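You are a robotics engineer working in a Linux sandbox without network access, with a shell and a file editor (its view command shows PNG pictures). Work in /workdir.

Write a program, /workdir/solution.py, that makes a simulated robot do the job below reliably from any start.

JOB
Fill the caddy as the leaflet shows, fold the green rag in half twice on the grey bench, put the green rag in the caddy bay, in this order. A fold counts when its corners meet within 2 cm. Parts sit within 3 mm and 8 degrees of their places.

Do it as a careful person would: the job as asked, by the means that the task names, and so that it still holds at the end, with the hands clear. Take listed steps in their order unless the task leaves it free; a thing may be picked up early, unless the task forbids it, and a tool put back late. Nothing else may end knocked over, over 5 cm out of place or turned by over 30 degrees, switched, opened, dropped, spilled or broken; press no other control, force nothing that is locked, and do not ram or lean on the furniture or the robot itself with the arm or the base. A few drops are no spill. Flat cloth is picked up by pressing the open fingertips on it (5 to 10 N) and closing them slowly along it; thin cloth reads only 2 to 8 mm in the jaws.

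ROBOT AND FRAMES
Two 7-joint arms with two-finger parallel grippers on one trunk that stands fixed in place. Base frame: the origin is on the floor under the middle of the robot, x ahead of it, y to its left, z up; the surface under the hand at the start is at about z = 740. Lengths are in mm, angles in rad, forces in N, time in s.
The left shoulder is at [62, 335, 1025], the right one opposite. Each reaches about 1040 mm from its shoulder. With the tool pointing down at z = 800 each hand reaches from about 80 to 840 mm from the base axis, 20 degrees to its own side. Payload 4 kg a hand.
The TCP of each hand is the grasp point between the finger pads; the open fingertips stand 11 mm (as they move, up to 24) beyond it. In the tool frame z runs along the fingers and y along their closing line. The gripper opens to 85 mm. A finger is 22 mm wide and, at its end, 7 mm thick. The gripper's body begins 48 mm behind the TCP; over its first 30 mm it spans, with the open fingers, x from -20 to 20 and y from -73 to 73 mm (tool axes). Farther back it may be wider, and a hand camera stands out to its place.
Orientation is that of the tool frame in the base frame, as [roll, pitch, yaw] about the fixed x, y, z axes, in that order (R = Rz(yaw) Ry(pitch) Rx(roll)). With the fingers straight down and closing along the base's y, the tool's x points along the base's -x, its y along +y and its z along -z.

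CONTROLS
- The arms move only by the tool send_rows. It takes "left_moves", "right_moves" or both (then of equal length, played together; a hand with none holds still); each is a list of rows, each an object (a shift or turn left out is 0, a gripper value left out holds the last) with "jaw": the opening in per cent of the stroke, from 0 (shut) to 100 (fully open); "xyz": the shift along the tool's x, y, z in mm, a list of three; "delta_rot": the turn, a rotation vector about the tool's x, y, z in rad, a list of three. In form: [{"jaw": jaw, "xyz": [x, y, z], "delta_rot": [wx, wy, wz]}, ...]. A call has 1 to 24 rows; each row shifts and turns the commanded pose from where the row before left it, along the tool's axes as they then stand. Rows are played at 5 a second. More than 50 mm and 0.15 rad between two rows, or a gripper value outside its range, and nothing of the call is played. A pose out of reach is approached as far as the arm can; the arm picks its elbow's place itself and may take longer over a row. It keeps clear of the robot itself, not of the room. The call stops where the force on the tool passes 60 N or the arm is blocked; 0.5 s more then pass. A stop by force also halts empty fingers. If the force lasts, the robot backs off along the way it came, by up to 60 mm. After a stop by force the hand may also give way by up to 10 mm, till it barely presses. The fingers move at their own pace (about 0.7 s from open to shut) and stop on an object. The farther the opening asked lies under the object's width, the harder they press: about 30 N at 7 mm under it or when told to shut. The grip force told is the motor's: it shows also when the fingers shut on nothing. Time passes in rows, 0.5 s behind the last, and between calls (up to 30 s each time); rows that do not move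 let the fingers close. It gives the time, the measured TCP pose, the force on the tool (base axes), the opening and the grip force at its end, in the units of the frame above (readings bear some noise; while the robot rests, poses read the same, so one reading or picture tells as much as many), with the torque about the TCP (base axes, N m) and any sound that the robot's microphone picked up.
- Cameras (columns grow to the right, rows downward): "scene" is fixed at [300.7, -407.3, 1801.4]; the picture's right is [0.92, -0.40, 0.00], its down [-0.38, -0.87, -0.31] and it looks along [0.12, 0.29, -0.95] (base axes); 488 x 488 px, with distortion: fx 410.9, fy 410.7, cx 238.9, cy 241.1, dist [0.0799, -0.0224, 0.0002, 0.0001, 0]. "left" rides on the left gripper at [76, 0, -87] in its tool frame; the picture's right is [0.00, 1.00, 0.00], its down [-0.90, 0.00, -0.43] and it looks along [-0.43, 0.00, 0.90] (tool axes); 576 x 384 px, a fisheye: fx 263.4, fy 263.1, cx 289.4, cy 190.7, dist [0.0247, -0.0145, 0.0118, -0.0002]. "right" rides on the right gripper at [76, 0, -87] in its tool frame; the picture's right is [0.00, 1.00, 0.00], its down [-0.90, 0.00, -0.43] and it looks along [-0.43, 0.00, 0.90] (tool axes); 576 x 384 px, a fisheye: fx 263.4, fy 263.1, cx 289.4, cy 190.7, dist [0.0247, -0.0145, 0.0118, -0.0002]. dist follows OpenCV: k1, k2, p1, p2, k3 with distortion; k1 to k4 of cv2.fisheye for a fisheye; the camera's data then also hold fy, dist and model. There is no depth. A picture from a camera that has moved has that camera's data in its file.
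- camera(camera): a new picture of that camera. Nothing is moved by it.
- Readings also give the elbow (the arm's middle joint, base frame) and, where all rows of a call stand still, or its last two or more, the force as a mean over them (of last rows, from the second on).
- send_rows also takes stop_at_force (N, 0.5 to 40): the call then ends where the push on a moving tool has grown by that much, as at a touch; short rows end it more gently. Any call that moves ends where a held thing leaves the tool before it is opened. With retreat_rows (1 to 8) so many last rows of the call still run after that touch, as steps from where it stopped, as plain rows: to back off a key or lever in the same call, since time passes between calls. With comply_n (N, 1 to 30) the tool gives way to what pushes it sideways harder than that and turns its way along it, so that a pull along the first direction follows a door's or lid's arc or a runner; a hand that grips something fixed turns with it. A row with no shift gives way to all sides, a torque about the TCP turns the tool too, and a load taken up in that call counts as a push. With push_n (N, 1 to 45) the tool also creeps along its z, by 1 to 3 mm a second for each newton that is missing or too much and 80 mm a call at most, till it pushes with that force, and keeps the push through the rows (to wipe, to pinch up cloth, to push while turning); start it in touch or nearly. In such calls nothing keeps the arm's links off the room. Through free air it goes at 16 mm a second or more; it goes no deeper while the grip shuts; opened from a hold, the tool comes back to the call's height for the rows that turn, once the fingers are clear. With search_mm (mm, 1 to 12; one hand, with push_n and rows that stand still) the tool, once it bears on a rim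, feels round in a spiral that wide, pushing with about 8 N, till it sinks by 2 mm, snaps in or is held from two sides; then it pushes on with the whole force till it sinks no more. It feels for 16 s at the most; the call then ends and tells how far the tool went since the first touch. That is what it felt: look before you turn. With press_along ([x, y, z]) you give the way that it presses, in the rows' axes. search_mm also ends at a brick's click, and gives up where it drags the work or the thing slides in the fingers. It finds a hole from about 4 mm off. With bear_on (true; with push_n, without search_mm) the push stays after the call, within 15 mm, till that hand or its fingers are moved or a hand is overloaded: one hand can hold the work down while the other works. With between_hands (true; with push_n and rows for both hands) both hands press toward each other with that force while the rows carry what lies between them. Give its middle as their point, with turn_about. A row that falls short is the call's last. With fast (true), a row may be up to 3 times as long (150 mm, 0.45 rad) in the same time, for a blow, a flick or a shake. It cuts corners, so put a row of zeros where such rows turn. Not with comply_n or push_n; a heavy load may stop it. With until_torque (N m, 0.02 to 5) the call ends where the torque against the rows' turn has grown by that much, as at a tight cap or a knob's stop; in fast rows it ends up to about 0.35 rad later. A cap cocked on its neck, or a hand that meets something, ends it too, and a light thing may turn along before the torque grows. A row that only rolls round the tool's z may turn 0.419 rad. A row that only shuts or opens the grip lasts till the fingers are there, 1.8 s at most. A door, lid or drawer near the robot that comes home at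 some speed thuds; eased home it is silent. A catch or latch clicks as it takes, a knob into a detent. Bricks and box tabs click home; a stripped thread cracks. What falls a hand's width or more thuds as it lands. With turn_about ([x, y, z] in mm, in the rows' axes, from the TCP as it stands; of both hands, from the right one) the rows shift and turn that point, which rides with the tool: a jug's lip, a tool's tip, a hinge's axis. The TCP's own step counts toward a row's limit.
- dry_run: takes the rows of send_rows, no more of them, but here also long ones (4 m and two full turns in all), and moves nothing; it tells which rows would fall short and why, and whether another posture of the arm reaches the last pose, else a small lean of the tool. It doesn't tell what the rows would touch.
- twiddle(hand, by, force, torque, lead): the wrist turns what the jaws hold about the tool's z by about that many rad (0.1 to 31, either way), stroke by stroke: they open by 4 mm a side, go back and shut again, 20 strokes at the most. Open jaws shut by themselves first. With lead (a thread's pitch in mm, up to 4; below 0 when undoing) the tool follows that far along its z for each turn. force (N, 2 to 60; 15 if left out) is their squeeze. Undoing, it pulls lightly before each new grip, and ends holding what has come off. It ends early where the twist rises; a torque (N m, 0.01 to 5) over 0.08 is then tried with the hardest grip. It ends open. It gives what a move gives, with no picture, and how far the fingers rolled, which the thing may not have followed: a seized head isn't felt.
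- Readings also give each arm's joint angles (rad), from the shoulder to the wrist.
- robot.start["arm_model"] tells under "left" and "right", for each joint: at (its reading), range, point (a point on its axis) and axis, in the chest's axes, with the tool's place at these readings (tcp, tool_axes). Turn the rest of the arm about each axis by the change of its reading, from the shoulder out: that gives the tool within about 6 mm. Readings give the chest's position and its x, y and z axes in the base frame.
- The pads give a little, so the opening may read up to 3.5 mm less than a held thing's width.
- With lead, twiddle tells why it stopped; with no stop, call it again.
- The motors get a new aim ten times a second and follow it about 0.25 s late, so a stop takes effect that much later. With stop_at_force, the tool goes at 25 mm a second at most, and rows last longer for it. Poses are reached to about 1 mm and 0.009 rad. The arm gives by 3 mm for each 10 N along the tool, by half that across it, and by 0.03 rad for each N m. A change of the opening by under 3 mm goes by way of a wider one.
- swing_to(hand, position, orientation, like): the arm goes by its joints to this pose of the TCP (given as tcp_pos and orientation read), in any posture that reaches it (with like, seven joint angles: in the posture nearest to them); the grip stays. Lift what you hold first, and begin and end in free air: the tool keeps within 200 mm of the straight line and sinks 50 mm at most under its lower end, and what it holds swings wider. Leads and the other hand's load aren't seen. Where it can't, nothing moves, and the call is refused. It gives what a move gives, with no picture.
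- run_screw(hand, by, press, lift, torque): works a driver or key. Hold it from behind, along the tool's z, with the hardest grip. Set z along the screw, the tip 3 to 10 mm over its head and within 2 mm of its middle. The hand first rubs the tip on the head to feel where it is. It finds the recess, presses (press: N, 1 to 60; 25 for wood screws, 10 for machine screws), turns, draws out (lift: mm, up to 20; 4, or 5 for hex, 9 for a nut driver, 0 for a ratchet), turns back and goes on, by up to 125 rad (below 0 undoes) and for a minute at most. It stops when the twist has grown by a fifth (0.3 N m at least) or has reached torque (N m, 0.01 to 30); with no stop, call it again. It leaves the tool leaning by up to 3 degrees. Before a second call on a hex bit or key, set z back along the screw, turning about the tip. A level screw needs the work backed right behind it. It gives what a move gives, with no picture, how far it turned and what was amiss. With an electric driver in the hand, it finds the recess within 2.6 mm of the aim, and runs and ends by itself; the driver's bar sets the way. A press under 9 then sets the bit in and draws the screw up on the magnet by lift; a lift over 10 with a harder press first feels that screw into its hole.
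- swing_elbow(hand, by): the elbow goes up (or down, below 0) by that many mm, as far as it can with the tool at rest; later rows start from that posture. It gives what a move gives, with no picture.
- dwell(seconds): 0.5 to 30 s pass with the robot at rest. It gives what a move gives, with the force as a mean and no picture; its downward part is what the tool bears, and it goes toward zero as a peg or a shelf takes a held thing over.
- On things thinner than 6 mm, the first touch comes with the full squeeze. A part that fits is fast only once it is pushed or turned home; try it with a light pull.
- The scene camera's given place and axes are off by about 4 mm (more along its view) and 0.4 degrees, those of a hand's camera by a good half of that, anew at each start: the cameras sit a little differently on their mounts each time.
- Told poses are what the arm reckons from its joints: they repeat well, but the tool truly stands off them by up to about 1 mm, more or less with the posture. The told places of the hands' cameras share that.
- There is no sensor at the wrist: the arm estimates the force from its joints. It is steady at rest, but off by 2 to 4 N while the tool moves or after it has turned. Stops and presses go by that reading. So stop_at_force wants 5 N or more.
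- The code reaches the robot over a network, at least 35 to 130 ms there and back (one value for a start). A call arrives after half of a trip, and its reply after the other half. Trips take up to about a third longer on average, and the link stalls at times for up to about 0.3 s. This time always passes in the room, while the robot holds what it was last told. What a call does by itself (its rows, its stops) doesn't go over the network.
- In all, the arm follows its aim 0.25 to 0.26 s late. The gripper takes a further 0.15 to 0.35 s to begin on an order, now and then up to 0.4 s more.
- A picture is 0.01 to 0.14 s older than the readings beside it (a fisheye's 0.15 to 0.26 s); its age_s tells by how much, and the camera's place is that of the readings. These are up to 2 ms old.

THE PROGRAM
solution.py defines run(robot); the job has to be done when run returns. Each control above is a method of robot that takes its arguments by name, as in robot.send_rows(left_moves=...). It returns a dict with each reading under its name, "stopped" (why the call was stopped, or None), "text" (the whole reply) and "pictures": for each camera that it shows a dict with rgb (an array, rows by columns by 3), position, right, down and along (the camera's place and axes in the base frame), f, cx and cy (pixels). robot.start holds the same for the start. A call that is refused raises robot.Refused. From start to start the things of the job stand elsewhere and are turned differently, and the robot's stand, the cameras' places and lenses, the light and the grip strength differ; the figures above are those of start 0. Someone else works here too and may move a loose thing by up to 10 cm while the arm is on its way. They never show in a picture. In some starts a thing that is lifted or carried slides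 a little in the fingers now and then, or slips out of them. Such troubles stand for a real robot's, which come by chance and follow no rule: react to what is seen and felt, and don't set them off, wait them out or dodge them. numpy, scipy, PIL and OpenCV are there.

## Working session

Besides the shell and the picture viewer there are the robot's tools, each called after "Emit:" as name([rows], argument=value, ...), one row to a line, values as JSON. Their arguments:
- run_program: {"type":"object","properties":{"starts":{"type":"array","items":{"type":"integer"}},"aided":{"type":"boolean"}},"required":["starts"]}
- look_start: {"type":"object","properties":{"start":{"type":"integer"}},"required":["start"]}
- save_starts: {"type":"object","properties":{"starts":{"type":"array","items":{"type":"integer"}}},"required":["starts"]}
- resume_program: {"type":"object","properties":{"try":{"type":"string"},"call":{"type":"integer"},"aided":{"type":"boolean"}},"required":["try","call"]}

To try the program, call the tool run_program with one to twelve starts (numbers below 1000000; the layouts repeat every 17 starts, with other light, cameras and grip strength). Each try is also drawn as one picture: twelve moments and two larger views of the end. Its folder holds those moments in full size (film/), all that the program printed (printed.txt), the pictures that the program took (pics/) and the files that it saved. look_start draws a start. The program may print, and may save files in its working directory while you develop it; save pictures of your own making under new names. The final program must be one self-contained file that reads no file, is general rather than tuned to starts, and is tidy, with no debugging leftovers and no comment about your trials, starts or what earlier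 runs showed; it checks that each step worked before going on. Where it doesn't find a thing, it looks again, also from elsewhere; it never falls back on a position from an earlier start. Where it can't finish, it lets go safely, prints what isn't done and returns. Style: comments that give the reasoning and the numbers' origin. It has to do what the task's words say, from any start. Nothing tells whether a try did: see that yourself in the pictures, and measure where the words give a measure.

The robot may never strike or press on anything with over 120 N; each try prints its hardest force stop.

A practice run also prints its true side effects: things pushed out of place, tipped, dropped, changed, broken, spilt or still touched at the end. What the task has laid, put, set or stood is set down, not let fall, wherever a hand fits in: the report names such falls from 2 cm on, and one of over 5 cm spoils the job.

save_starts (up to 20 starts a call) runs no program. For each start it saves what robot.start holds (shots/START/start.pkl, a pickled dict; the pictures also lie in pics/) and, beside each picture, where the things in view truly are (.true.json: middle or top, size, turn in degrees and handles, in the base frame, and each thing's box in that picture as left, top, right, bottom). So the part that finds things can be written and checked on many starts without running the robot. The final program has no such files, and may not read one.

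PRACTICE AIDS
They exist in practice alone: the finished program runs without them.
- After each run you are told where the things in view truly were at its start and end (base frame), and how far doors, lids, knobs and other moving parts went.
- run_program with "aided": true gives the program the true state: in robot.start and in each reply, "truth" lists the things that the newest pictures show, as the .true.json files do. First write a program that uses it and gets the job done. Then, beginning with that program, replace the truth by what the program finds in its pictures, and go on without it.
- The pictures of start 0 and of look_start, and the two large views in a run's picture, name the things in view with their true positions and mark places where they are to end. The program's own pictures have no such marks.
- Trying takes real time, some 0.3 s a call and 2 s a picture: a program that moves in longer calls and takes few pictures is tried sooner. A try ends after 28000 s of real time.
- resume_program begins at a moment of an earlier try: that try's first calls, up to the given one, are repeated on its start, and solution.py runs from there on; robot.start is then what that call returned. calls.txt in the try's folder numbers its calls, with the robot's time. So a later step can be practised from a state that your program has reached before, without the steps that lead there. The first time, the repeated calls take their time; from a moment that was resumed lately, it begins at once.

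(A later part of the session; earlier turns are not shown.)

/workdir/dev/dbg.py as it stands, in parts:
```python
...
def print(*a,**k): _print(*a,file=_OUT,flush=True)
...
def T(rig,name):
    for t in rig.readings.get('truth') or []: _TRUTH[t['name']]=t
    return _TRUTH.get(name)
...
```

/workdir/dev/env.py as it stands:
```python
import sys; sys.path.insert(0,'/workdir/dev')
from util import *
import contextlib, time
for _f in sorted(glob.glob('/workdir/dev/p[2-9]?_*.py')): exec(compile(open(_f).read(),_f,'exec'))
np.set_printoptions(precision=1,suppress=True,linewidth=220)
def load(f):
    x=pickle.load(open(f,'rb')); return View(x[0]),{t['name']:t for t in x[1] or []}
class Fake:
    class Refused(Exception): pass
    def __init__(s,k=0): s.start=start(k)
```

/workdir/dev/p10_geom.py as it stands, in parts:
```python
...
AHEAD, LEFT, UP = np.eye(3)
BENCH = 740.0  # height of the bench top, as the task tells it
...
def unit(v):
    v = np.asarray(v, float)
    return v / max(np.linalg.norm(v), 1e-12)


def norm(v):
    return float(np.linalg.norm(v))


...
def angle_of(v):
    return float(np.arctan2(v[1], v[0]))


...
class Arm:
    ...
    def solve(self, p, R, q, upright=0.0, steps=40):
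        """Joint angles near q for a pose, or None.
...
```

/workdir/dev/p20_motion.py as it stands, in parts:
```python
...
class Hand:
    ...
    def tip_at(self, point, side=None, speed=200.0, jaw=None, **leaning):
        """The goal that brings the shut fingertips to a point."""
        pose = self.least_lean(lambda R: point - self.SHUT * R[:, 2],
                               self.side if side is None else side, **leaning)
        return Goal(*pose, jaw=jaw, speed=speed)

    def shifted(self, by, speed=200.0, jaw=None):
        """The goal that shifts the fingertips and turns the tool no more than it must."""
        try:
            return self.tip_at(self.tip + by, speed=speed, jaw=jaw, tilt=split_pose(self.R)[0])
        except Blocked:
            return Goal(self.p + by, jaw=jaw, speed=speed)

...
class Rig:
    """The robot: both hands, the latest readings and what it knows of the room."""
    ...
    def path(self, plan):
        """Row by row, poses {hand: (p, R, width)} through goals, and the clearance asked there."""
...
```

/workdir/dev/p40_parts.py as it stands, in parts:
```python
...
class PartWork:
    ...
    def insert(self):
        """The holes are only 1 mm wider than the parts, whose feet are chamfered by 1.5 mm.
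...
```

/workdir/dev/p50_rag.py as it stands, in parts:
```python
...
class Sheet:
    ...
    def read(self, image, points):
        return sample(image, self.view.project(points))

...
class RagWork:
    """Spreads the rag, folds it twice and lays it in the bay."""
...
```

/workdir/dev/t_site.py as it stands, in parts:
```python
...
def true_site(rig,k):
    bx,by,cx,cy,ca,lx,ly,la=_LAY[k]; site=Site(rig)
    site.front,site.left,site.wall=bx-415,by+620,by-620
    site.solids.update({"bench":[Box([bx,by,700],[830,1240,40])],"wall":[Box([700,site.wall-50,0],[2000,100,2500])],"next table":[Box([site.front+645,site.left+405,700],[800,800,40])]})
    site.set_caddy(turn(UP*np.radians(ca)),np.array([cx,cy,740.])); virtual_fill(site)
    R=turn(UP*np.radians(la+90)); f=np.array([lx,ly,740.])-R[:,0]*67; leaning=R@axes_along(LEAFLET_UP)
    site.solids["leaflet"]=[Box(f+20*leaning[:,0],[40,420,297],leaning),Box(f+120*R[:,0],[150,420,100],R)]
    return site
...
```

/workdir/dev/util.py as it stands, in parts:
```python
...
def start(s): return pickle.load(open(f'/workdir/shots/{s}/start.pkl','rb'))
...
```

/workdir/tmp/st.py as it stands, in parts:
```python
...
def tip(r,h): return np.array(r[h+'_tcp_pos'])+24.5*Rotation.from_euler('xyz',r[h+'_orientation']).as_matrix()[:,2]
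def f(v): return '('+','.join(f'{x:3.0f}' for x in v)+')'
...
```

```bash
cd /workdir; cat > tmp/st1.py <<'E'
exec(open('/workdir/tmp/st.py').read().split('for run in')[0])
def load(d):
    L={}; last=None; st={}
    for l in open(d+'/log.jsonl'):
        try: r=json.loads(l)
        except: break
        for t in r.get('truth') or []:
            if t['name']=='green rag': last=np.array(t['own_corners'],float)
        st={**st,**r,'c':last}; L[r['n']]=st
    return L
if __name__=='__main__':
  for d in sorted(glob.glob(f'/workdir/runs/{sys.argv[1]}_start*'),key=lambda s:int(s.split('start')[1]))[:int(sys.argv[2])]:
    txt=open(d+'/out.txt').read(); L=load(d)
    for m in re.finditer(r'\[(\d+) v\d+ t=\d+\] FOLD1',txt):
        n=int(m[1]); r=L[n]; c=r['c']; o=np.argsort(c[:,0]); T=sorted(o[:2],key=lambda i:c[i,1]); B=sorted(o[2:],key=lambda i:c[i,1]); print(d[-7:])
        for k in range(n,n+7):
            r=L[k]; c=r['c']; l,rt=tip(r,'left'),tip(r,'right')
            print('  ',k,'R',f(rt-[0,0,740]),'L',f(l-rt),'right T,B',f(c[T[0]]-rt),f(c[B[0]]-rt),'left T,B',f(c[T[1]]-l),f(c[B[1]]-l),r['left_gripper_width'],r['right_gripper_width'])
E
python3 tmp/st1.py 059 8
```

```text
start34
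   323 R (536,213, 13) L ( -2,241,  2) right T,B (-127,-26,-12) ( 54,-27, -3) left T,B (-125, 29,-13) ( 51, 22, -6) 2.4 2.4
   324 R (536,213, 83) L ( -2,240,  3) right T,B (-79,-24,-82) ( 30,-23,-45) left T,B (-74, 30,-85) ( 53,  7,-78) 2.4 2.4
   325 R (391,211,179) L ( -0,232, -0) right T,B (-15,-31,-127) ( -1,-34,-129) left T,B (  4, 32,-125) (  3, 27,-127) 2.4 2.4
   326 R (390,214,180) L (  1,251, -2) right T,B (  2,-21,-128) (  9,-25,-129) left T,B (  7, 23,-124) (  8, 19,-125) 2.4 2.4
   327 R (485,358, 13) L (  1,246,  1) right T,B (-123,-25,-11) (-113,-30,-12) left T,B (-124, 22,-21) (-118, 19,-24) 2.4 2.4
   328 R (485,358, 12) L (  1,247,  1) right T,B (-126,-22,-10) (-116,-27,-11) left T,B (-124, 22,-23) (-118, 18,-26) 26.4 26.4
   329 R (525,358, 84) L (  1,247,  2) right T,B (-165,-23,-81) (-156,-27,-83) left T,B (-164, 21,-95) (-158, 17,-98) 26.4 26.4
start37
   365 R (523, 76, 14) L ( -7,246,  2) right T,B (-124,-26,-13) ( 54,-22, -7) left T,B (-127, 22,-15) ( 54, 25,-12) 2.3 2.3
   366 R (523, 76, 85) L ( -6,246,  1) right T,B (-74,-22,-84) ( 13,-23,-53) left T,B (-74, 23,-85) (  7, 24,-55) 2.3 2.3
   367 R (381, 82,179) L ( -0,236,  2) right T,B (  2,-26,-127) ( 12,-27,-129) left T,B (  6, 24,-129) (  8, 28,-129) 2.3 2.3
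   368 R (380, 84,179) L (  0,251,  1) right T,B ( -0,-19,-126) ( 10,-21,-129) left T,B (  7, 20,-129) (  9, 22,-129) 2.3 2.3
   369 R (437,212, 13) L ( -0,245,  2) right T,B (-122,-22,-11) (-119,-27,-12) left T,B (-123, 23,-19) (-122, 24,-20) 2.3 2.3
   370 R (437,212, 13) L ( -0,246,  2) right T,B (-122,-22,-11) (-119,-27,-12) left T,B (-124, 23,-19) (-122, 24,-21) 26.5 26.5
   371 R (477,212, 85) L ( -0,246,  1) right T,B (-161,-21,-83) (-159,-27,-84) left T,B (-162, 23,-93) (-161, 23,-96) 26.5 26.5
start43
   319 R (541,128, 15) L (-11,241,  2) right T,B (-125,-23,-14) ( 54,-24,-12) left T,B (-126, 26,-10) ( 60,  6, 17) 2.6 2.6
   320 R (541,127, 85) L (-10,241,  2) right T,B (-77,-19,-84) (  4,-24,-55) left T,B (-82, 27,-84) ( 64, 14,-63) 2.6 2.6
   321 R (392,137,180) L ( -1,230, -1) right T,B (-29,-22,-125) (-22,-31,-125) left T,B (-14, 34,-126) (  4, 26,-127) 2.6 2.6
   322 R (390,142,181) L (  0,253, -1) right T,B (  5,-12,-128) ( 14,-19,-128) left T,B (-12, 20,-129) (  9, 17,-127) 2.6 2.6
   323 R (485,257, 13) L (  1,250,  1) right T,B (-124,-12,-10) (-119,-22,-12) left T,B (-124, 25,-15) (-118, 22,-23) 2.6 2.6
   324 R (486,256, 12) L (  0,250,  2) right T,B (-125,-11, -9) (-120,-21,-11) left T,B (-124, 26,-16) (-118, 21,-24) 26.2 26.2
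   325 R (526,257, 84) L (  0,249,  2) right T,B (-165,-12,-81) (-159,-22,-83) left T,B (-164, 25,-88) (-158, 22,-96) 26.2 26.2
start43
   422 R (530,129, 16) L ( -1,245,  0) right T,B (-126,-29,-15) ( 53,-22,-12) left T,B (-128, 20,-15) ( 53, 27,-14) 2.6 2.6
   423 R (530,129, 86) L ( -1,245,  0) right T,B (-77,-26,-85) ( 19,-21,-49) left T,B (-74, 21,-85) ( 11, 26,-54) 2.6 2.6
   424 R (390,133,179) L (  0,236,  1) right T,B (-10,-32,-129) ( -4,-25,-131) left T,B (-13, 21,-129) (  2, 28,-129) 2.6 2.6
   425 R (389,138,180) L (  1,251, -1) right T,B (  1,-25,-129) (  2,-19,-131) left T,B (  6, 14,-130) ( 15, 22,-130) 2.6 2.6
   426 R (486,258, 13) L ( -0,249,  2) right T,B (-128,-24,-11) (-122,-21,-12) left T,B (-123, 20,-17) (-116, 23,-29) 2.6 2.6
   427 R (486,258, 13) L (  1,249,  2) right T,B (-128,-24,-11) (-122,-21,-12) left T,B (-124, 20,-18) (-117, 21,-31) 26.2 26.2
   428 R (526,259, 84) L ( -1,247,  3) right T,B (-168,-25,-82) (-162,-22,-83) left T,B (-163, 21,-90) (-156, 22,-103) 26.2 26.2
start44
   344 R (527, 70, 16) L ( -2,241,  0) right T,B (-128,-24,-15) ( 54,-27, -7) left T,B (-125, 29,-11) ( 58, 22,  6) 2.4 2.4
   345 R (527, 70, 84) L ( -2,241,  1) right T,B (-77,-25,-83) ( 14,-29,-52) left T,B (-77, 28,-84) ( 61,  8,-68) 2.4 2.4
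   346 R (381, 74,180) L ( -1,230, -1) right T,B (-18,-27,-128) (  7,-33,-125) left T,B (-25, 28,-126) (-14, 25,-128) 2.4 2.4
   347 R (379, 78,181) L (  1,252, -2) right T,B ( -1,-16,-130) ( 17,-23,-127) left T,B ( -9, 19,-128) ( -3, 18,-130) 2.4 2.4
   348 R (438,157, 12) L ( -0,248,  1) right T,B (-127,-19, -9) (-120,-27,-11) left T,B (-124, 24, -4) (-125, 21,-10) 2.4 2.4
   349 R (438,157, 12) L ( -0,249,  1) right T,B (-126,-19,-10) (-120,-27,-11) left T,B (-123, 24, -4) (-124, 21,-10) 26.4 26.4
   350 R (478,157, 85) L ( -0,249,  1) right T,B (-166,-19,-83) (-160,-27,-84) left T,B (-164, 24,-77) (-165, 21,-83) 26.4 26.4
start45
   271 R (591,180, 14) L (-13,232,  1) right T,B (-126,-43,-13) ( 52,-29,-11) left T,B (-127, 22,-14) ( 52, 29, -9) 2.3 2.1
   272 R (591,181, 84) L (-13,232,  1) right T,B (-78,-39,-83) ( 26,-29,-50) left T,B (-75, 24,-84) ( 25, 24,-48) 2.3 2.1
   273 R (440,186,180) L (  2,221, -1) right T,B (  0,-44,-128) ( 28,-33,-122) left T,B (  1, 29,-129) (  6, 33,-128) 2.3 2.1
   274 R (439,189,180) L (  2,241, -1) right T,B ( -3,-32,-129) ( 22,-29,-125) left T,B (  2, 22,-129) (  7, 24,-130) 2.3 2.1
   275 R (533,269, 13) L (  0,236,  0) right T,B (-117,-34,-12) (-104,-34,-12) left T,B (-124, 23,-18) (-116, 22,-24) 2.3 2.1
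   276 R (534,269, 13) L (  1,235,  1) right T,B (-120,-34,-12) (-107,-34,-12) left T,B (-125, 24,-18) (-117, 22,-25) 26.5 26.0
   277 R (575,269, 85) L ( -0,235,  1) right T,B (-157,-36,-83) (-147,-35,-84) left T,B (-165, 24,-90) (-157, 22,-98) 26.5 26.0
start45
   442 R (582,194, 13) L ( -2,234,  2) right T,B (-125,-29,-11) ( 51,-36,-11) left T,B (-127, 30,-11) ( 53, 23,-10) 2.3 2.3
   443 R (582,193, 83) L ( -2,234,  2) right T,B (-83,-27,-82) ( 17,-36,-52) left T,B (-76, 32,-82) ( 53, 15,-56) 2.3 2.3
   444 R (440,187,179) L (  1,223,  2) right T,B ( -9,-34,-130) ( 17,-47,-125) left T,B (-10, 31,-129) (  3, 25,-127) 2.3 2.3
   445 R (439,190,180) L (  2,242, -0) right T,B (-14,-23,-130) ( 20,-34,-125) left T,B (-12, 25,-130) (  0, 18,-129) 2.3 2.3
   446 R (535,267, 13) L ( -1,238,  1) right T,B (-118,-32,-10) (-103,-41,-12) left T,B (-128, 25,-18) (-117, 17,-21) 2.3 2.3
   447 R (534,267, 12) L ( -0,238,  2) right T,B (-119,-30, -9) (-105,-40,-11) left T,B (-128, 24,-18) (-117, 16,-21) 26.5 26.5
   448 R (574,266, 84) L ( -0,239,  2) right T,B (-156,-31,-81) (-144,-40,-83) left T,B (-168, 22,-89) (-157, 15,-92) 26.5 26.5
```

```bash
cd /workdir; cat > tmp/st2.py <<'E'
exec(open('/workdir/tmp/st1.py').read().split("if __name__")[0])
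for run in sys.argv[1:]:
  for d in sorted(glob.glob(f'/workdir/runs/{run}_start*'),key=lambda s:int(s.split('start')[1])):
    try: txt=open(d+'/out.txt').read(); L=load(d)
    except: continue
    for m in re.finditer(r'\[(\d+) v\d+ t=\d+\] (FOLD1|F2|BAY|STOWED|OVER)(.*)',txt):
        n=int(m[1]); r=L[n]; c=r['c']
        if m[2]=='FOLD1':
            o=np.argsort(c[:,0]); T=sorted(o[:2],key=lambda i:c[i,1]); B=sorted(o[2:],key=lambda i:c[i,1]); ids=[B[0],T[0],T[1],B[1]]
        if m[2]=='F2': q=c[ids]-c[ids[0]]; print(d[-7:],'bench out',f(-q[:,1]),'side',f(-q[:,0]),end=' ')
        if m[2]=='OVER' and 'jut' in m[3] and int(m[3].split()[1])>36: print(m[3],end=' ')
        if m[2]=='BAY': q=c[ids]-c[ids[0]]; print('hang',f(-(c[ids]-tip(r,'left'))[:,2]),end=' ')
        if m[2]=='STOWED':
            R=Rotation.from_euler('xyz',r['left_orientation']).as_matrix(); u=R[:,1]*[1,1,0]; u/=np.linalg.norm(u); v=R[:,0]*[1,1,0]; v/=np.linalg.norm(v)
            u*=np.sign((c.mean(0)-tip(r,'left'))@u); v*=np.sign((c.mean(0)-tip(r,'left'))@v); q=c[ids]-c[ids[0]]
            print('bay out',f(q@u),'side',f(q@v),'z',f(c[ids,2]-746))
E
python3 tmp/st2.py 059; cat dev/t_stow.py
```

```text
start34 bench out ( -0, -6, 13, -0) side ( -0,  7, -1, -0)  jut 63 7.5 hang (106, 97,102, 90) bay out (  0, -3,  6,  0) side (  0, 11, 14, 14) z (  1,  1,  2,  6)
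start37 bench out ( -0, -6,  2, -4) side ( -0,  1, -3, -0)  jut 67 8.5 hang (107, 96, 98, 86) bay out (  0, -7,  2,  5) side (  0,  3, -1, -3) z (  1,  2,  3,  4)
start43 bench out ( -0,-11,  8,  1) side ( -0,  3, -8,-10)  jut 55 7.7 hang ( 90, 77, 85, 72) bay out (  0, -8, 14, 15) side (  0,  3,-13,-15) z (  1,  4,  1,  3)
start43 bench out ( -0,  2, -0, -0) side ( -0,  4,  7,  4)  jut 61 8.0 hang (106,103, 96, 88) bay out (  0,  3,  2, 12) side (  0,  3,  5,  1) z (  1,  2,  4,  4)
start44 bench out ( -0, -8, 12, -2) side ( -0,  4,-17, -2)  jut 63 8.0 hang (104, 92,107, 92) bay out (  0, -6, 15, 11) side (  0,  3, -1, -1) z (  1,  2,  1,  3)
start45 bench out ( -0, -0,  4,  1) side ( -0,  8,  3, -2)  jut 58 6.7 hang ( 86, 88, 91, 80) bay out (  0,  3, 10,  8) side (  0,  5, -2, -1) z (  1,  3,  3,  5)
start45 bench out ( -0,-10, 13,  1) side ( -0,  9,  1, -3)  jut 61 5.2 hang ( 89, 84,100, 85) bay out (  0,  2, 27, 19) side (  0,  4,  4,  4) z (  1,  3,  1,  6)
start47 bench out ( -0, -7,  9, -7) side ( -0,  5,  3,  2)  jut 67 8.5 hang (100, 93,105, 84) bay out (  0, -1, 22,  5) side (  0,  6,  7,  8) z (  1,  2,  1,  4)
start48 bench out ( -0, -3,  4, -4) side ( -0,  6,-10, -6)  jut 59 7.6 hang ( 85, 75, 76, 63) bay out (  0,  6,  9,  9) side (  0,  6, -0,  3) z (  1,  3,  4,  6)
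start49 bench out ( -0, -7, -5,-11) side ( -0,  7, -8, -8)  jut 50 8.1 hang (117,109,108, 96) bay out (  0, -4, -0, -5) side (  0,  4, -2, -5) z (  1,  1,  7, 18)
start50 bench out ( -0, -9,  7,-17) side ( -0,  6,-15, -3)  jut 41 5.9 hang (124,115,119, 87) bay out (  0,  0,  3,-16) side (  0,  1, -3,  6) z (  1, 10, 10, 14)
LAST,BROLL,ACROSS,DRAW=VAR[:4]
def run(robot):
    robot.start.setdefault('arm_model',ARM)
    rig=Rig(robot)
    try:
        site=true_site(rig,15); w=RagWork(rig,site)
        hook(RagWork,'take_overhang',lambda s,r,*a,**k: note(rig,'taken',s.left.width,corners(rig)-s.left.tip))
        w.fold_again(); w.stow(); site.go_home(rig.left); rig.left.look(); note(rig,'END',spread4(rig))
    except Trouble as e: note(rig,'TROUBLE',e)
    except Exception: print(_tb.format_exc()[-900:])
```

```bash
cd /workdir; cat > tmp/q.py <<'E'
exec(open('/workdir/tmp/st1.py').read().split("if __name__")[0])
L=load('/workdir/runs/'+sys.argv[1])
for n in range(int(sys.argv[2]),int(sys.argv[3])+1):
    r=L[n]; print(n,r['control'][:6],'L',f(tip(r,'left')),'el',f(r['left_elbow']),'q',np.round(r['left_joint angles'],1).tolist(),r['left_gripper_width'],'| R',f(tip(r,'right')),'el',f(r['right_elbow']),r['right_gripper_width'],'rag',f(r['c'].mean(0)))
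E
python3 tmp/q.py 059_start38 402 420; python3 tmp/q.py 059_start47 212 225
```

```text
402 dwell L (579,563,764) el (318,552,1272) q [-0.7, 1.0, -0.5, 1.4, 0.5, 1.0, -0.6] 3.2 | R (338,326,1015) el (211,-28,1277) 59.6 rag (458,500,741)
403 camera L (579,563,764) el (318,552,1272) q [-0.7, 1.0, -0.5, 1.4, 0.5, 1.0, -0.6] 3.2 | R (338,326,1015) el (211,-28,1277) 59.6 rag (458,500,741)
404 send_r L (579,563,764) el (318,552,1272) q [-0.7, 0.9, -0.5, 1.4, 0.5, 1.0, -0.6] 3.2 | R (390, 14,1049) el (194,-235,1412) 59.6 rag (458,500,741)
405 send_r L (579,563,764) el (319,552,1272) q [-0.7, 0.9, -0.5, 1.4, 0.5, 1.0, -0.6] 32.0 | R (390, 14,1049) el (195,-233,1411) 59.6 rag (457,498,741)
406 send_r L (579,563,836) el (295,541,1303) q [-0.7, 0.9, -0.6, 1.3, 0.5, 1.1, -0.6] 32.0 | R (390, 14,1049) el (195,-233,1412) 59.6 rag (463,498,741)
407 send_r L (413,401,741) el (285,458,1356) q [-0.5, 0.7, -0.4, 2.1, 0.6, 0.5, -1.1] 48.0 | R (390, 14,1049) el (195,-233,1412) 59.6 rag (463,498,741)
408 send_r L (413,401,739) el (287,458,1355) q [-0.5, 0.7, -0.4, 2.1, 0.6, 0.4, -1.1] 48.0 | R (390, 14,1049) el (195,-233,1412) 59.6 rag (464,498,741)
409 send_r L (413,401,742) el (285,456,1357) q [-0.5, 0.7, -0.4, 2.1, 0.6, 0.4, -1.1] 2.0 | R (390, 14,1049) el (195,-233,1412) 59.6 rag (463,497,741)
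410 send_r L (413,401,758) el (270,456,1367) q [-0.5, 0.6, -0.4, 2.1, 0.5, 0.5, -1.1] 2.0 | R (390, 14,1049) el (195,-233,1412) 59.6 rag (465,498,741)
411 send_r L (413,401,758) el (271,456,1367) q [-0.5, 0.6, -0.4, 2.1, 0.5, 0.5, -1.1] 2.0 | R (390, 14,1049) el (195,-233,1412) 59.6 rag (465,498,741)
412 send_r L (317,284,1140) el (  5,286,1440) q [-0.8, -0.2, -0.8, 1.6, -0.1, 1.7, -0.7] 2.0 | R (390, 14,1049) el (195,-233,1411) 59.6 rag (308,282,936)
413 send_r L (553,539,769) el (424,286,1231) q [-3.1, -1.0, -2.1, 1.5, -0.9, 1.2, 0.4] 2.0 | R (390, 14,1049) el (195,-233,1412) 59.6 rag (428,466,747)
414 send_r L (582,563,764) el (455,284,1164) q [-3.1, -1.2, -1.9, 1.3, -1.2, 1.4, 0.4] 2.0 | R (390, 14,1049) el (195,-233,1412) 59.6 rag (456,489,746)
415 send_r L (582,563,764) el (455,285,1164) q [-3.1, -1.2, -1.9, 1.3, -1.2, 1.4, 0.4] 36.0 | R (390, 14,1049) el (195,-233,1412) 59.6 rag (454,490,752)
416 send_r L (582,563,764) el (455,284,1164) q [-3.1, -1.2, -1.9, 1.3, -1.2, 1.4, 0.4] 36.0 | R (390, 14,1049) el (195,-233,1412) 35.6 rag (454,490,752)
417 send_r L (582,563,764) el (455,284,1164) q [-3.1, -1.2, -1.9, 1.3, -1.2, 1.4, 0.4] 36.0 | R (450,-300,1060) el (139,-326,1438) 85.2 rag (454,490,752)
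418 send_r L (584,576,806) el (467,284,1122) q [-3.1, -1.3, -1.6, 1.3, -1.3, 1.6, 0.5] 36.0 | R (450,-300,1060) el (139,-326,1438) 85.2 rag (454,492,756)
419 swing_ L (585,576,806) el (467,285,1122) q [-3.1, -1.3, -1.6, 1.3, -1.3, 1.6, 0.5] 36.0 | R (450,-300,1060) el (139,-326,1438) 85.2 rag (454,492,756)
420 send_r L (585,576,809) el (467,285,1124) q [-3.1, -1.3, -1.6, 1.3, -1.3, 1.6, 0.5] 36.0 | R (450,-300,1060) el (139,-326,1438) 85.2 rag (454,492,757)
212 send_r L (581,451,764) el (350,438,1310) q [-0.3, 0.8, -0.2, 1.5, 0.2, 0.8, -0.6] 3.0 | R (391,-111,1051) el (152,-310,1435) 59.6 rag (514,397,759)
213 send_r L (581,451,764) el (350,438,1310) q [-0.3, 0.8, -0.2, 1.5, 0.2, 0.8, -0.6] 31.8 | R (392,-111,1051) el (153,-309,1435) 59.6 rag (518,396,760)
214 send_r L (581,451,835) el (319,430,1341) q [-0.3, 0.7, -0.2, 1.4, 0.2, 1.0, -0.6] 31.8 | R (392,-111,1051) el (153,-309,1435) 59.6 rag (527,424,748)
215 send_r L (479,384,770) el (294,527,1314) q [-0.7, 0.8, -0.8, 1.9, 0.9, 0.8, 1.4] 48.1 | R (392,-111,1051) el (153,-309,1435) 59.6 rag (527,424,748)
216 send_r L (479,384,741) el (311,530,1297) q [-0.6, 0.9, -0.8, 1.9, 0.9, 0.8, 1.4] 48.1 | R (392,-111,1051) el (153,-309,1435) 59.6 rag (526,424,748)
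217 send_r L (479,384,740) el (313,529,1296) q [-0.6, 0.9, -0.8, 1.9, 0.9, 0.8, 1.4] 49.2 | R (391,-111,1051) el (153,-309,1435) 59.6 rag (525,424,748)
218 send_r L (480,384,744) el (310,530,1298) q [-0.7, 0.9, -0.8, 1.9, 0.9, 0.8, 1.4] 7.0 | R (392,-111,1051) el (153,-309,1435) 59.6 rag (524,426,746)
219 send_r L (478,384,757) el (301,530,1306) q [-0.7, 0.8, -0.8, 1.9, 0.9, 0.8, 1.4] 2.2 | R (392,-111,1051) el (153,-309,1435) 59.6 rag (524,427,746)
220 send_r L (478,384,757) el (301,530,1306) q [-0.7, 0.8, -0.8, 1.9, 0.9, 0.8, 1.4] 2.2 | R (392,-111,1051) el (153,-309,1435) 59.6 rag (524,427,746)
221 send_r L (358,200,1086) el ( 82,348,1445) q [-0.4, 0.1, -0.9, 1.6, 0.1, 1.5, -0.3] 2.2 | R (392,-111,1051) el (153,-309,1435) 59.6 rag (341,204,904)
222 send_r L (321,158,1141) el ( 67,340,1445) q [-0.3, 0.0, -0.9, 1.5, 0.0, 1.7, -1.3] 2.2 | R (392,-111,1051) el (153,-309,1435) 59.6 rag (294,150,958)
223 send_r L (580,453,764) el (401,255,1261) q [-3.0, -1.0, -2.3, 1.5, -0.8, 1.0, 0.1] 2.2 | R (392,-111,1051) el (153,-309,1435) 59.6 rag (414,398,747)
224 send_r L (579,453,764) el (400,255,1262) q [-3.0, -1.0, -2.3, 1.5, -0.8, 1.0, 0.1] 36.3 | R (392,-111,1051) el (153,-309,1435) 59.6 rag (414,402,746)
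225 send_r L (579,453,764) el (400,255,1262) q [-3.0, -1.0, -2.3, 1.5, -0.8, 1.0, 0.1] 36.3 | R (392,-111,1051) el (153,-309,1435) 35.5 rag (414,402,746)
```

```bash
cd /workdir/dev; export OMP_NUM_THREADS=1; cat state.py | head -40; cat > /tmp/flip.py <<'E'
import sys,glob,re,json,pickle; sys.path.insert(0,'/workdir/dev')
exec(open('/workdir/tmp/st1.py').read().split("if __name__")[0])
ns={}
for fn in 'p10_geom p20_motion p30_sight p35_things p38_site p50_rag t_site'.split(): exec(compile(open(f'/workdir/dev/{fn}.py').read(),fn,'exec'),ns)
globals().update({k:v for k,v in ns.items() if not k.startswith('__')})
class Rb:
    class Refused(Exception): pass
def mk(d,r):
    rb=Rb(); rb.start=pickle.load(open(d+'/start.pkl','rb')); rig=Rig(rb); rig.readings.update(r); site=true_site(rig,int(d.split('start')[1])%17); return rig,RagWork(rig,site)
def predict(rig,hand,goals):
    q=hand.q; qs=[]
    for poses,_ in rig.path({hand:goals}):
        p,R,w=poses[hand]; q2=hand.arm.solve(p,R,q); q=q if q2 is None else q2; qs.append(q)
    return np.array(qs)
def draws(run):
  for d in sorted(glob.glob(f'/workdir/runs/{run}_start*')):
    txt=open(d+'/out.txt').read(); L=load(d); last=None
    for m in re.finditer(r'\[(\d+) v\d+ t=\d+\] (pinch|drawn)',txt):
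        if m[2]=='pinch': last=int(m[1])
        else: yield d,L,last,int(m[1])
if __name__=='__main__':
  for d,L,a,b in draws('059'):
    rig,w=mk(d,L[a]); left=w.left; front=w.site.front
    aside = min(335, w.high - w.low - 100)
    run = np.array([max(np.sqrt(450 ** 2 - aside ** 2), w.near + 250 - front), aside, 0])
    edge, brink = (np.array([x, w.low + 60, BENCH]) for x in (front, w.brink))
    over, side = np.array([w.near + 110, w.mid, 960]), angle_of(run)
    lift = [left.shifted(30 * UP + 30 * unit(over - left.tip), 100)]
    qs=predict(rig,left,[*lift, left.tip_at(over), left.tip_at(edge + [110, 40, 400], side),left.tip_at(brink + 390 * UP, side), left.tip_at(brink + 150 * UP, side, 240),left.tip_at(edge + 0.25 * run + 80 * UP, side), left.tip_at(edge + run + 25 * UP, side)])
    print(d[-2:],a,'q0',np.round(left.q[:3],1).tolist(),'pred',np.round(qs[-1,:3],1).tolist(),'minq2 %.2f'%qs[:,1].min(),'real',np.round(L[b]['left_joint angles'][:3],1).tolist())
E
python3 /tmp/flip.py
```

```text
from env import *
TN=dict(zip(SHAPES,['grey dropper bottle','brown dropper bottle','orange dropper bottle','red stippling brush','white rinsing cup','yellow pigment jar']))
LAY=pickle.load(open('/workdir/tmp/lay.pkl','rb'))
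def state(s,filled=0):
    """site and work for a layout from the truth, with the first parts already in"""
    tr=LAY[s%17]; rig=Rig(Fake()); site=Site(rig); b=tr['grey bench']; c=np.array(b.get('top',b.get('centre')))
    site.front,site.left,site.wall=c[0]-415,c[1]+620,c[1]-620
    site.solids.update({"bench":[Box([c[0],c[1],700],[830,1240,40])],"wall":[Box([700,site.wall-50,0],[2000,100,2500])]})
    site.filled=list(SHAPES)[:filled]; t=tr['paint caddy']; site.set_caddy(turn(UP*np.radians(t['yaw'])),at_height(t['centre'],740))
    t=tr['paint caddy leaflet']; R=turn(UP*np.radians(t['yaw']+90)); f=at_height(t['centre'],740)-R[:,0]*67; leaning=R@axes_along(LEAFLET_UP)
    site.solids["leaflet"]=[Box(f+20*leaning[:,0],[40,420,297],leaning),Box(f+120*R[:,0],[150,420,100],R)]
    t=tr['bottle board']; site.solids['board']=[Box(at_height(t['centre'],740),[190,130,8],turn(UP*np.radians(t['yaw'])))]
    for p in site.parts[filled:]:
        t=tr[TN[p.name]]; p.axis=UP if t['tilt']<3 else turn(UP*np.radians(t['yaw']))@turn(LEFT*np.radians(t['tilt']))@UP; p.foot=np.array(t['centre'])-p.axis*p.shape.height/2; site.note(p)
    for h,y in((rig.left,300),(rig.right,-300)): put(h,*(lambda g:(g.p,g.R))(h.tip_at(np.array([450.,y,1060]),0.0)))
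    return rig,site,PartWork(rig,site)
def put(h,p,R,w=85):
    q=h.posture(p,R); n=h.name
    h.rig.readings.update({n+'_tcp_pos':p,n+'_orientation':Rotation.from_matrix(R).as_euler('xyz'),n+'_joint angles':q,n+'_elbow':h.arm.forward(q)[2][3],n+'_gripper_width':w})
34 217 q0 [0.4, 0.6, 0.2] pred [-0.1, 0.9, 0.3] minq2 -0.11 real [-0.2, 0.9, 0.2]
34 231 q0 [-0.5, 0.7, -0.4] pred [-0.4, 0.9, -0.3] minq2 -0.10 real [-0.5, 0.9, -0.3]
34 251 q0 [-0.5, 0.6, -0.4] pred [-0.6, 1.0, -0.5] minq2 -0.12 real [-0.5, 1.0, -0.5]
34 265 q0 [-0.8, 1.0, -1.1] pred [-0.6, 1.0, -0.7] minq2 -0.13 real [-0.6, 1.0, -0.6]
37 215 q0 [0.0, 0.8, -0.1] pred [-0.1, 0.8, -0.0] minq2 0.07 real [-0.1, 0.8, -0.0]
37 264 q0 [-0.0, 0.8, -0.8] pred [-0.3, 0.8, -0.4] minq2 0.10 real [-0.3, 0.8, -0.4]
37 307 q0 [-0.1, 1.1, -1.2] pred [-0.4, 0.9, -0.6] minq2 0.12 real [-0.4, 0.9, -0.6]
38 396 q0 [-0.4, 0.8, -0.2] pred [-0.7, 1.0, -0.6] minq2 -0.41 real [-0.7, 1.0, -0.5]
38 411 q0 [-0.5, 0.6, -0.4] pred [-3.0, -0.9, -2.3] minq2 -0.90 real [-3.1, -1.2, -1.9]
38 444 q0 [-0.4, 0.9, 0.2] pred [-0.4, 0.9, -0.1] minq2 -0.35 real [-0.5, 0.9, -0.1]
38 458 q0 [-0.4, 0.6, -0.1] pred [-0.7, 0.9, -0.5] minq2 -0.40 real [-0.6, 0.9, -0.4]
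38 472 q0 [-0.8, 0.6, -0.5] pred [-3.0, -0.9, -2.3] minq2 -0.90 real [-3.1, -1.2, -1.9]
38 510 q0 [-0.2, 0.7, 0.4] pred [-0.3, 0.9, 0.1] minq2 -0.34 real [-0.3, 0.9, 0.2]
43 219 q0 [0.0, 0.8, 0.0] pred [-0.1, 0.9, 0.1] minq2 0.03 real [-0.1, 0.8, 0.0]
43 261 q0 [0.1, 0.7, -0.5] pred [-0.3, 0.9, -0.2] minq2 0.04 real [-0.3, 0.9, -0.2]
43 373 q0 [0.9, 0.9, 0.2] pred [-0.0, 0.9, 0.2] minq2 0.02 real [-0.0, 0.8, 0.2]
43 476 q0 [1.0, 0.8, 0.3] pred [0.1, 0.9, 0.4] minq2 0.02 real [0.1, 0.9, 0.4]
43 494 q0 [0.1, 0.6, 0.5] pred [-0.0, 0.9, 0.2] minq2 0.02 real [-0.0, 0.8, 0.2]
43 508 q0 [-0.2, 0.8, -0.6] pred [-0.3, 0.9, -0.3] minq2 0.05 real [-0.3, 0.9, -0.3]
44 221 q0 [0.7, 0.7, 0.1] pred [0.1, 0.8, 0.2] minq2 0.06 real [0.0, 0.8, 0.2]
44 234 q0 [0.1, 0.7, 0.1] pred [-0.1, 0.8, -0.1] minq2 0.07 real [-0.1, 0.8, -0.1]
44 281 q0 [0.2, 1.0, -0.5] pred [-0.3, 0.8, -0.4] minq2 0.10 real [-0.3, 0.8, -0.4]
45 199 q0 [0.4, 0.7, 0.0] pred [-0.1, 1.0, 0.2] minq2 0.00 real [-0.1, 1.0, 0.2]
45 213 q0 [-0.4, 0.8, -0.5] pred [-0.3, 1.0, -0.2] minq2 0.02 real [-0.3, 1.0, -0.2]
45 326 q0 [0.9, 1.2, 0.1] pred [-0.1, 1.0, 0.2] minq2 -0.00 real [-0.1, 1.0, 0.2]
45 341 q0 [-0.3, 0.9, -0.4] pred [-0.3, 1.0, -0.1] minq2 0.01 real [-0.3, 1.0, -0.1]
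45 384 q0 [-0.1, 0.8, -0.6] pred [-0.3, 1.0, -0.2] minq2 0.02 real [-0.3, 1.0, -0.2]
45 499 q0 [0.8, 1.1, -0.2] pred [-0.1, 1.0, 0.2] minq2 0.00 real [-0.1, 1.0, 0.2]
47 206 q0 [0.4, 0.6, -0.0] pred [-0.3, 0.8, -0.2] minq2 -0.18 real [-0.3, 0.8, -0.2]
47 220 q0 [-0.7, 0.8, -0.8] pred [-3.0, -0.9, -2.4] minq2 -0.94 real [-3.0, -1.0, -2.3]
47 243 q0 [0.1, 0.6, -0.1] pred [-0.4, 0.8, -0.3] minq2 -0.19 real [-0.4, 0.8, -0.3]
47 284 q0 [-0.1, 0.9, -0.1] pred [-0.4, 0.8, -0.3] minq2 -0.19 real [-0.4, 0.8, -0.3]
47 298 q0 [-0.6, 0.9, -1.0] pred [-3.0, -1.0, -2.3] minq2 -0.95 real [-3.0, -1.0, -2.3]
47 327 q0 [0.2, 0.5, -0.1] pred [-0.4, 0.8, -0.2] minq2 -0.18 real [-0.4, 0.8, -0.2]
47 369 q0 [0.1, 0.9, -0.3] pred [-0.5, 0.9, -0.5] minq2 -0.21 real [-0.5, 0.9, -0.5]
47 480 q0 [0.9, 0.7, 0.0] pred [-0.3, 0.8, -0.1] minq2 -0.17 real [-0.2, 0.8, 0.0]
47 495 q0 [-0.5, 0.7, -0.7] pred [-0.7, 1.0, -0.8] minq2 -0.30 real [-0.6, 1.0, -0.7]
48 199 q0 [0.6, 0.7, 0.2] pred [0.1, 1.0, 0.4] minq2 0.19 real [0.1, 1.0, 0.4]
48 223 q0 [0.1, 0.9, -0.1] pred [0.0, 0.9, 0.2] minq2 0.19 real [0.0, 0.9, 0.2]
48 281 q0 [0.4, 0.7, -0.1] pred [-0.1, 0.9, -0.0] minq2 0.19 real [-0.1, 0.9, -0.0]
48 294 q0 [-0.2, 0.8, -0.2] pred [-0.2, 1.0, -0.2] minq2 0.20 real [-0.2, 0.9, -0.2]
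48 308 q0 [-0.5, 0.9, -0.9] pred [-0.2, 1.0, -0.4] minq2 0.22 real [-0.2, 1.0, -0.3]
48 350 q0 [0.1, 1.2, -0.7] pred [-0.3, 1.0, -0.4] minq2 0.24 real [-0.3, 1.0, -0.4]
48 468 q0 [0.9, 1.2, -0.2] pred [-0.1, 0.9, -0.0] minq2 0.19 real [-0.1, 0.9, -0.0]
48 493 q0 [-0.3, 1.0, -0.5] pred [-0.1, 0.9, -0.1] minq2 0.20 real [-0.1, 0.9, -0.1]
49 224 q0 [0.3, 0.7, -0.0] pred [-0.0, 0.9, 0.1] minq2 0.17 real [-0.0, 0.9, 0.1]
49 237 q0 [-0.0, 0.6, -0.0] pred [-0.1, 0.9, -0.0] minq2 0.17 real [-0.1, 0.9, -0.0]
49 278 q0 [0.2, 1.1, -0.5] pred [-0.2, 1.0, -0.2] minq2 0.18 real [-0.2, 0.9, -0.2]
49 293 q0 [-0.2, 0.9, -0.8] pred [-0.2, 1.0, -0.4] minq2 0.21 real [-0.2, 1.0, -0.3]
49 321 q0 [-0.3, 1.0, -1.1] pred [-0.3, 1.0, -0.4] minq2 0.22 real [-0.3, 1.0, -0.4]
50 194 q0 [0.4, 0.7, 0.0] pred [-0.1, 0.9, 0.1] minq2 0.11 real [-0.1, 0.9, 0.1]
50 208 q0 [-0.2, 0.8, -0.6] pred [-0.2, 1.0, -0.2] minq2 0.12 real [-0.2, 1.0, -0.2]
50 250 q0 [0.1, 1.1, -0.5] pred [-0.3, 1.0, -0.3] minq2 0.13 real [-0.3, 1.0, -0.3]
```

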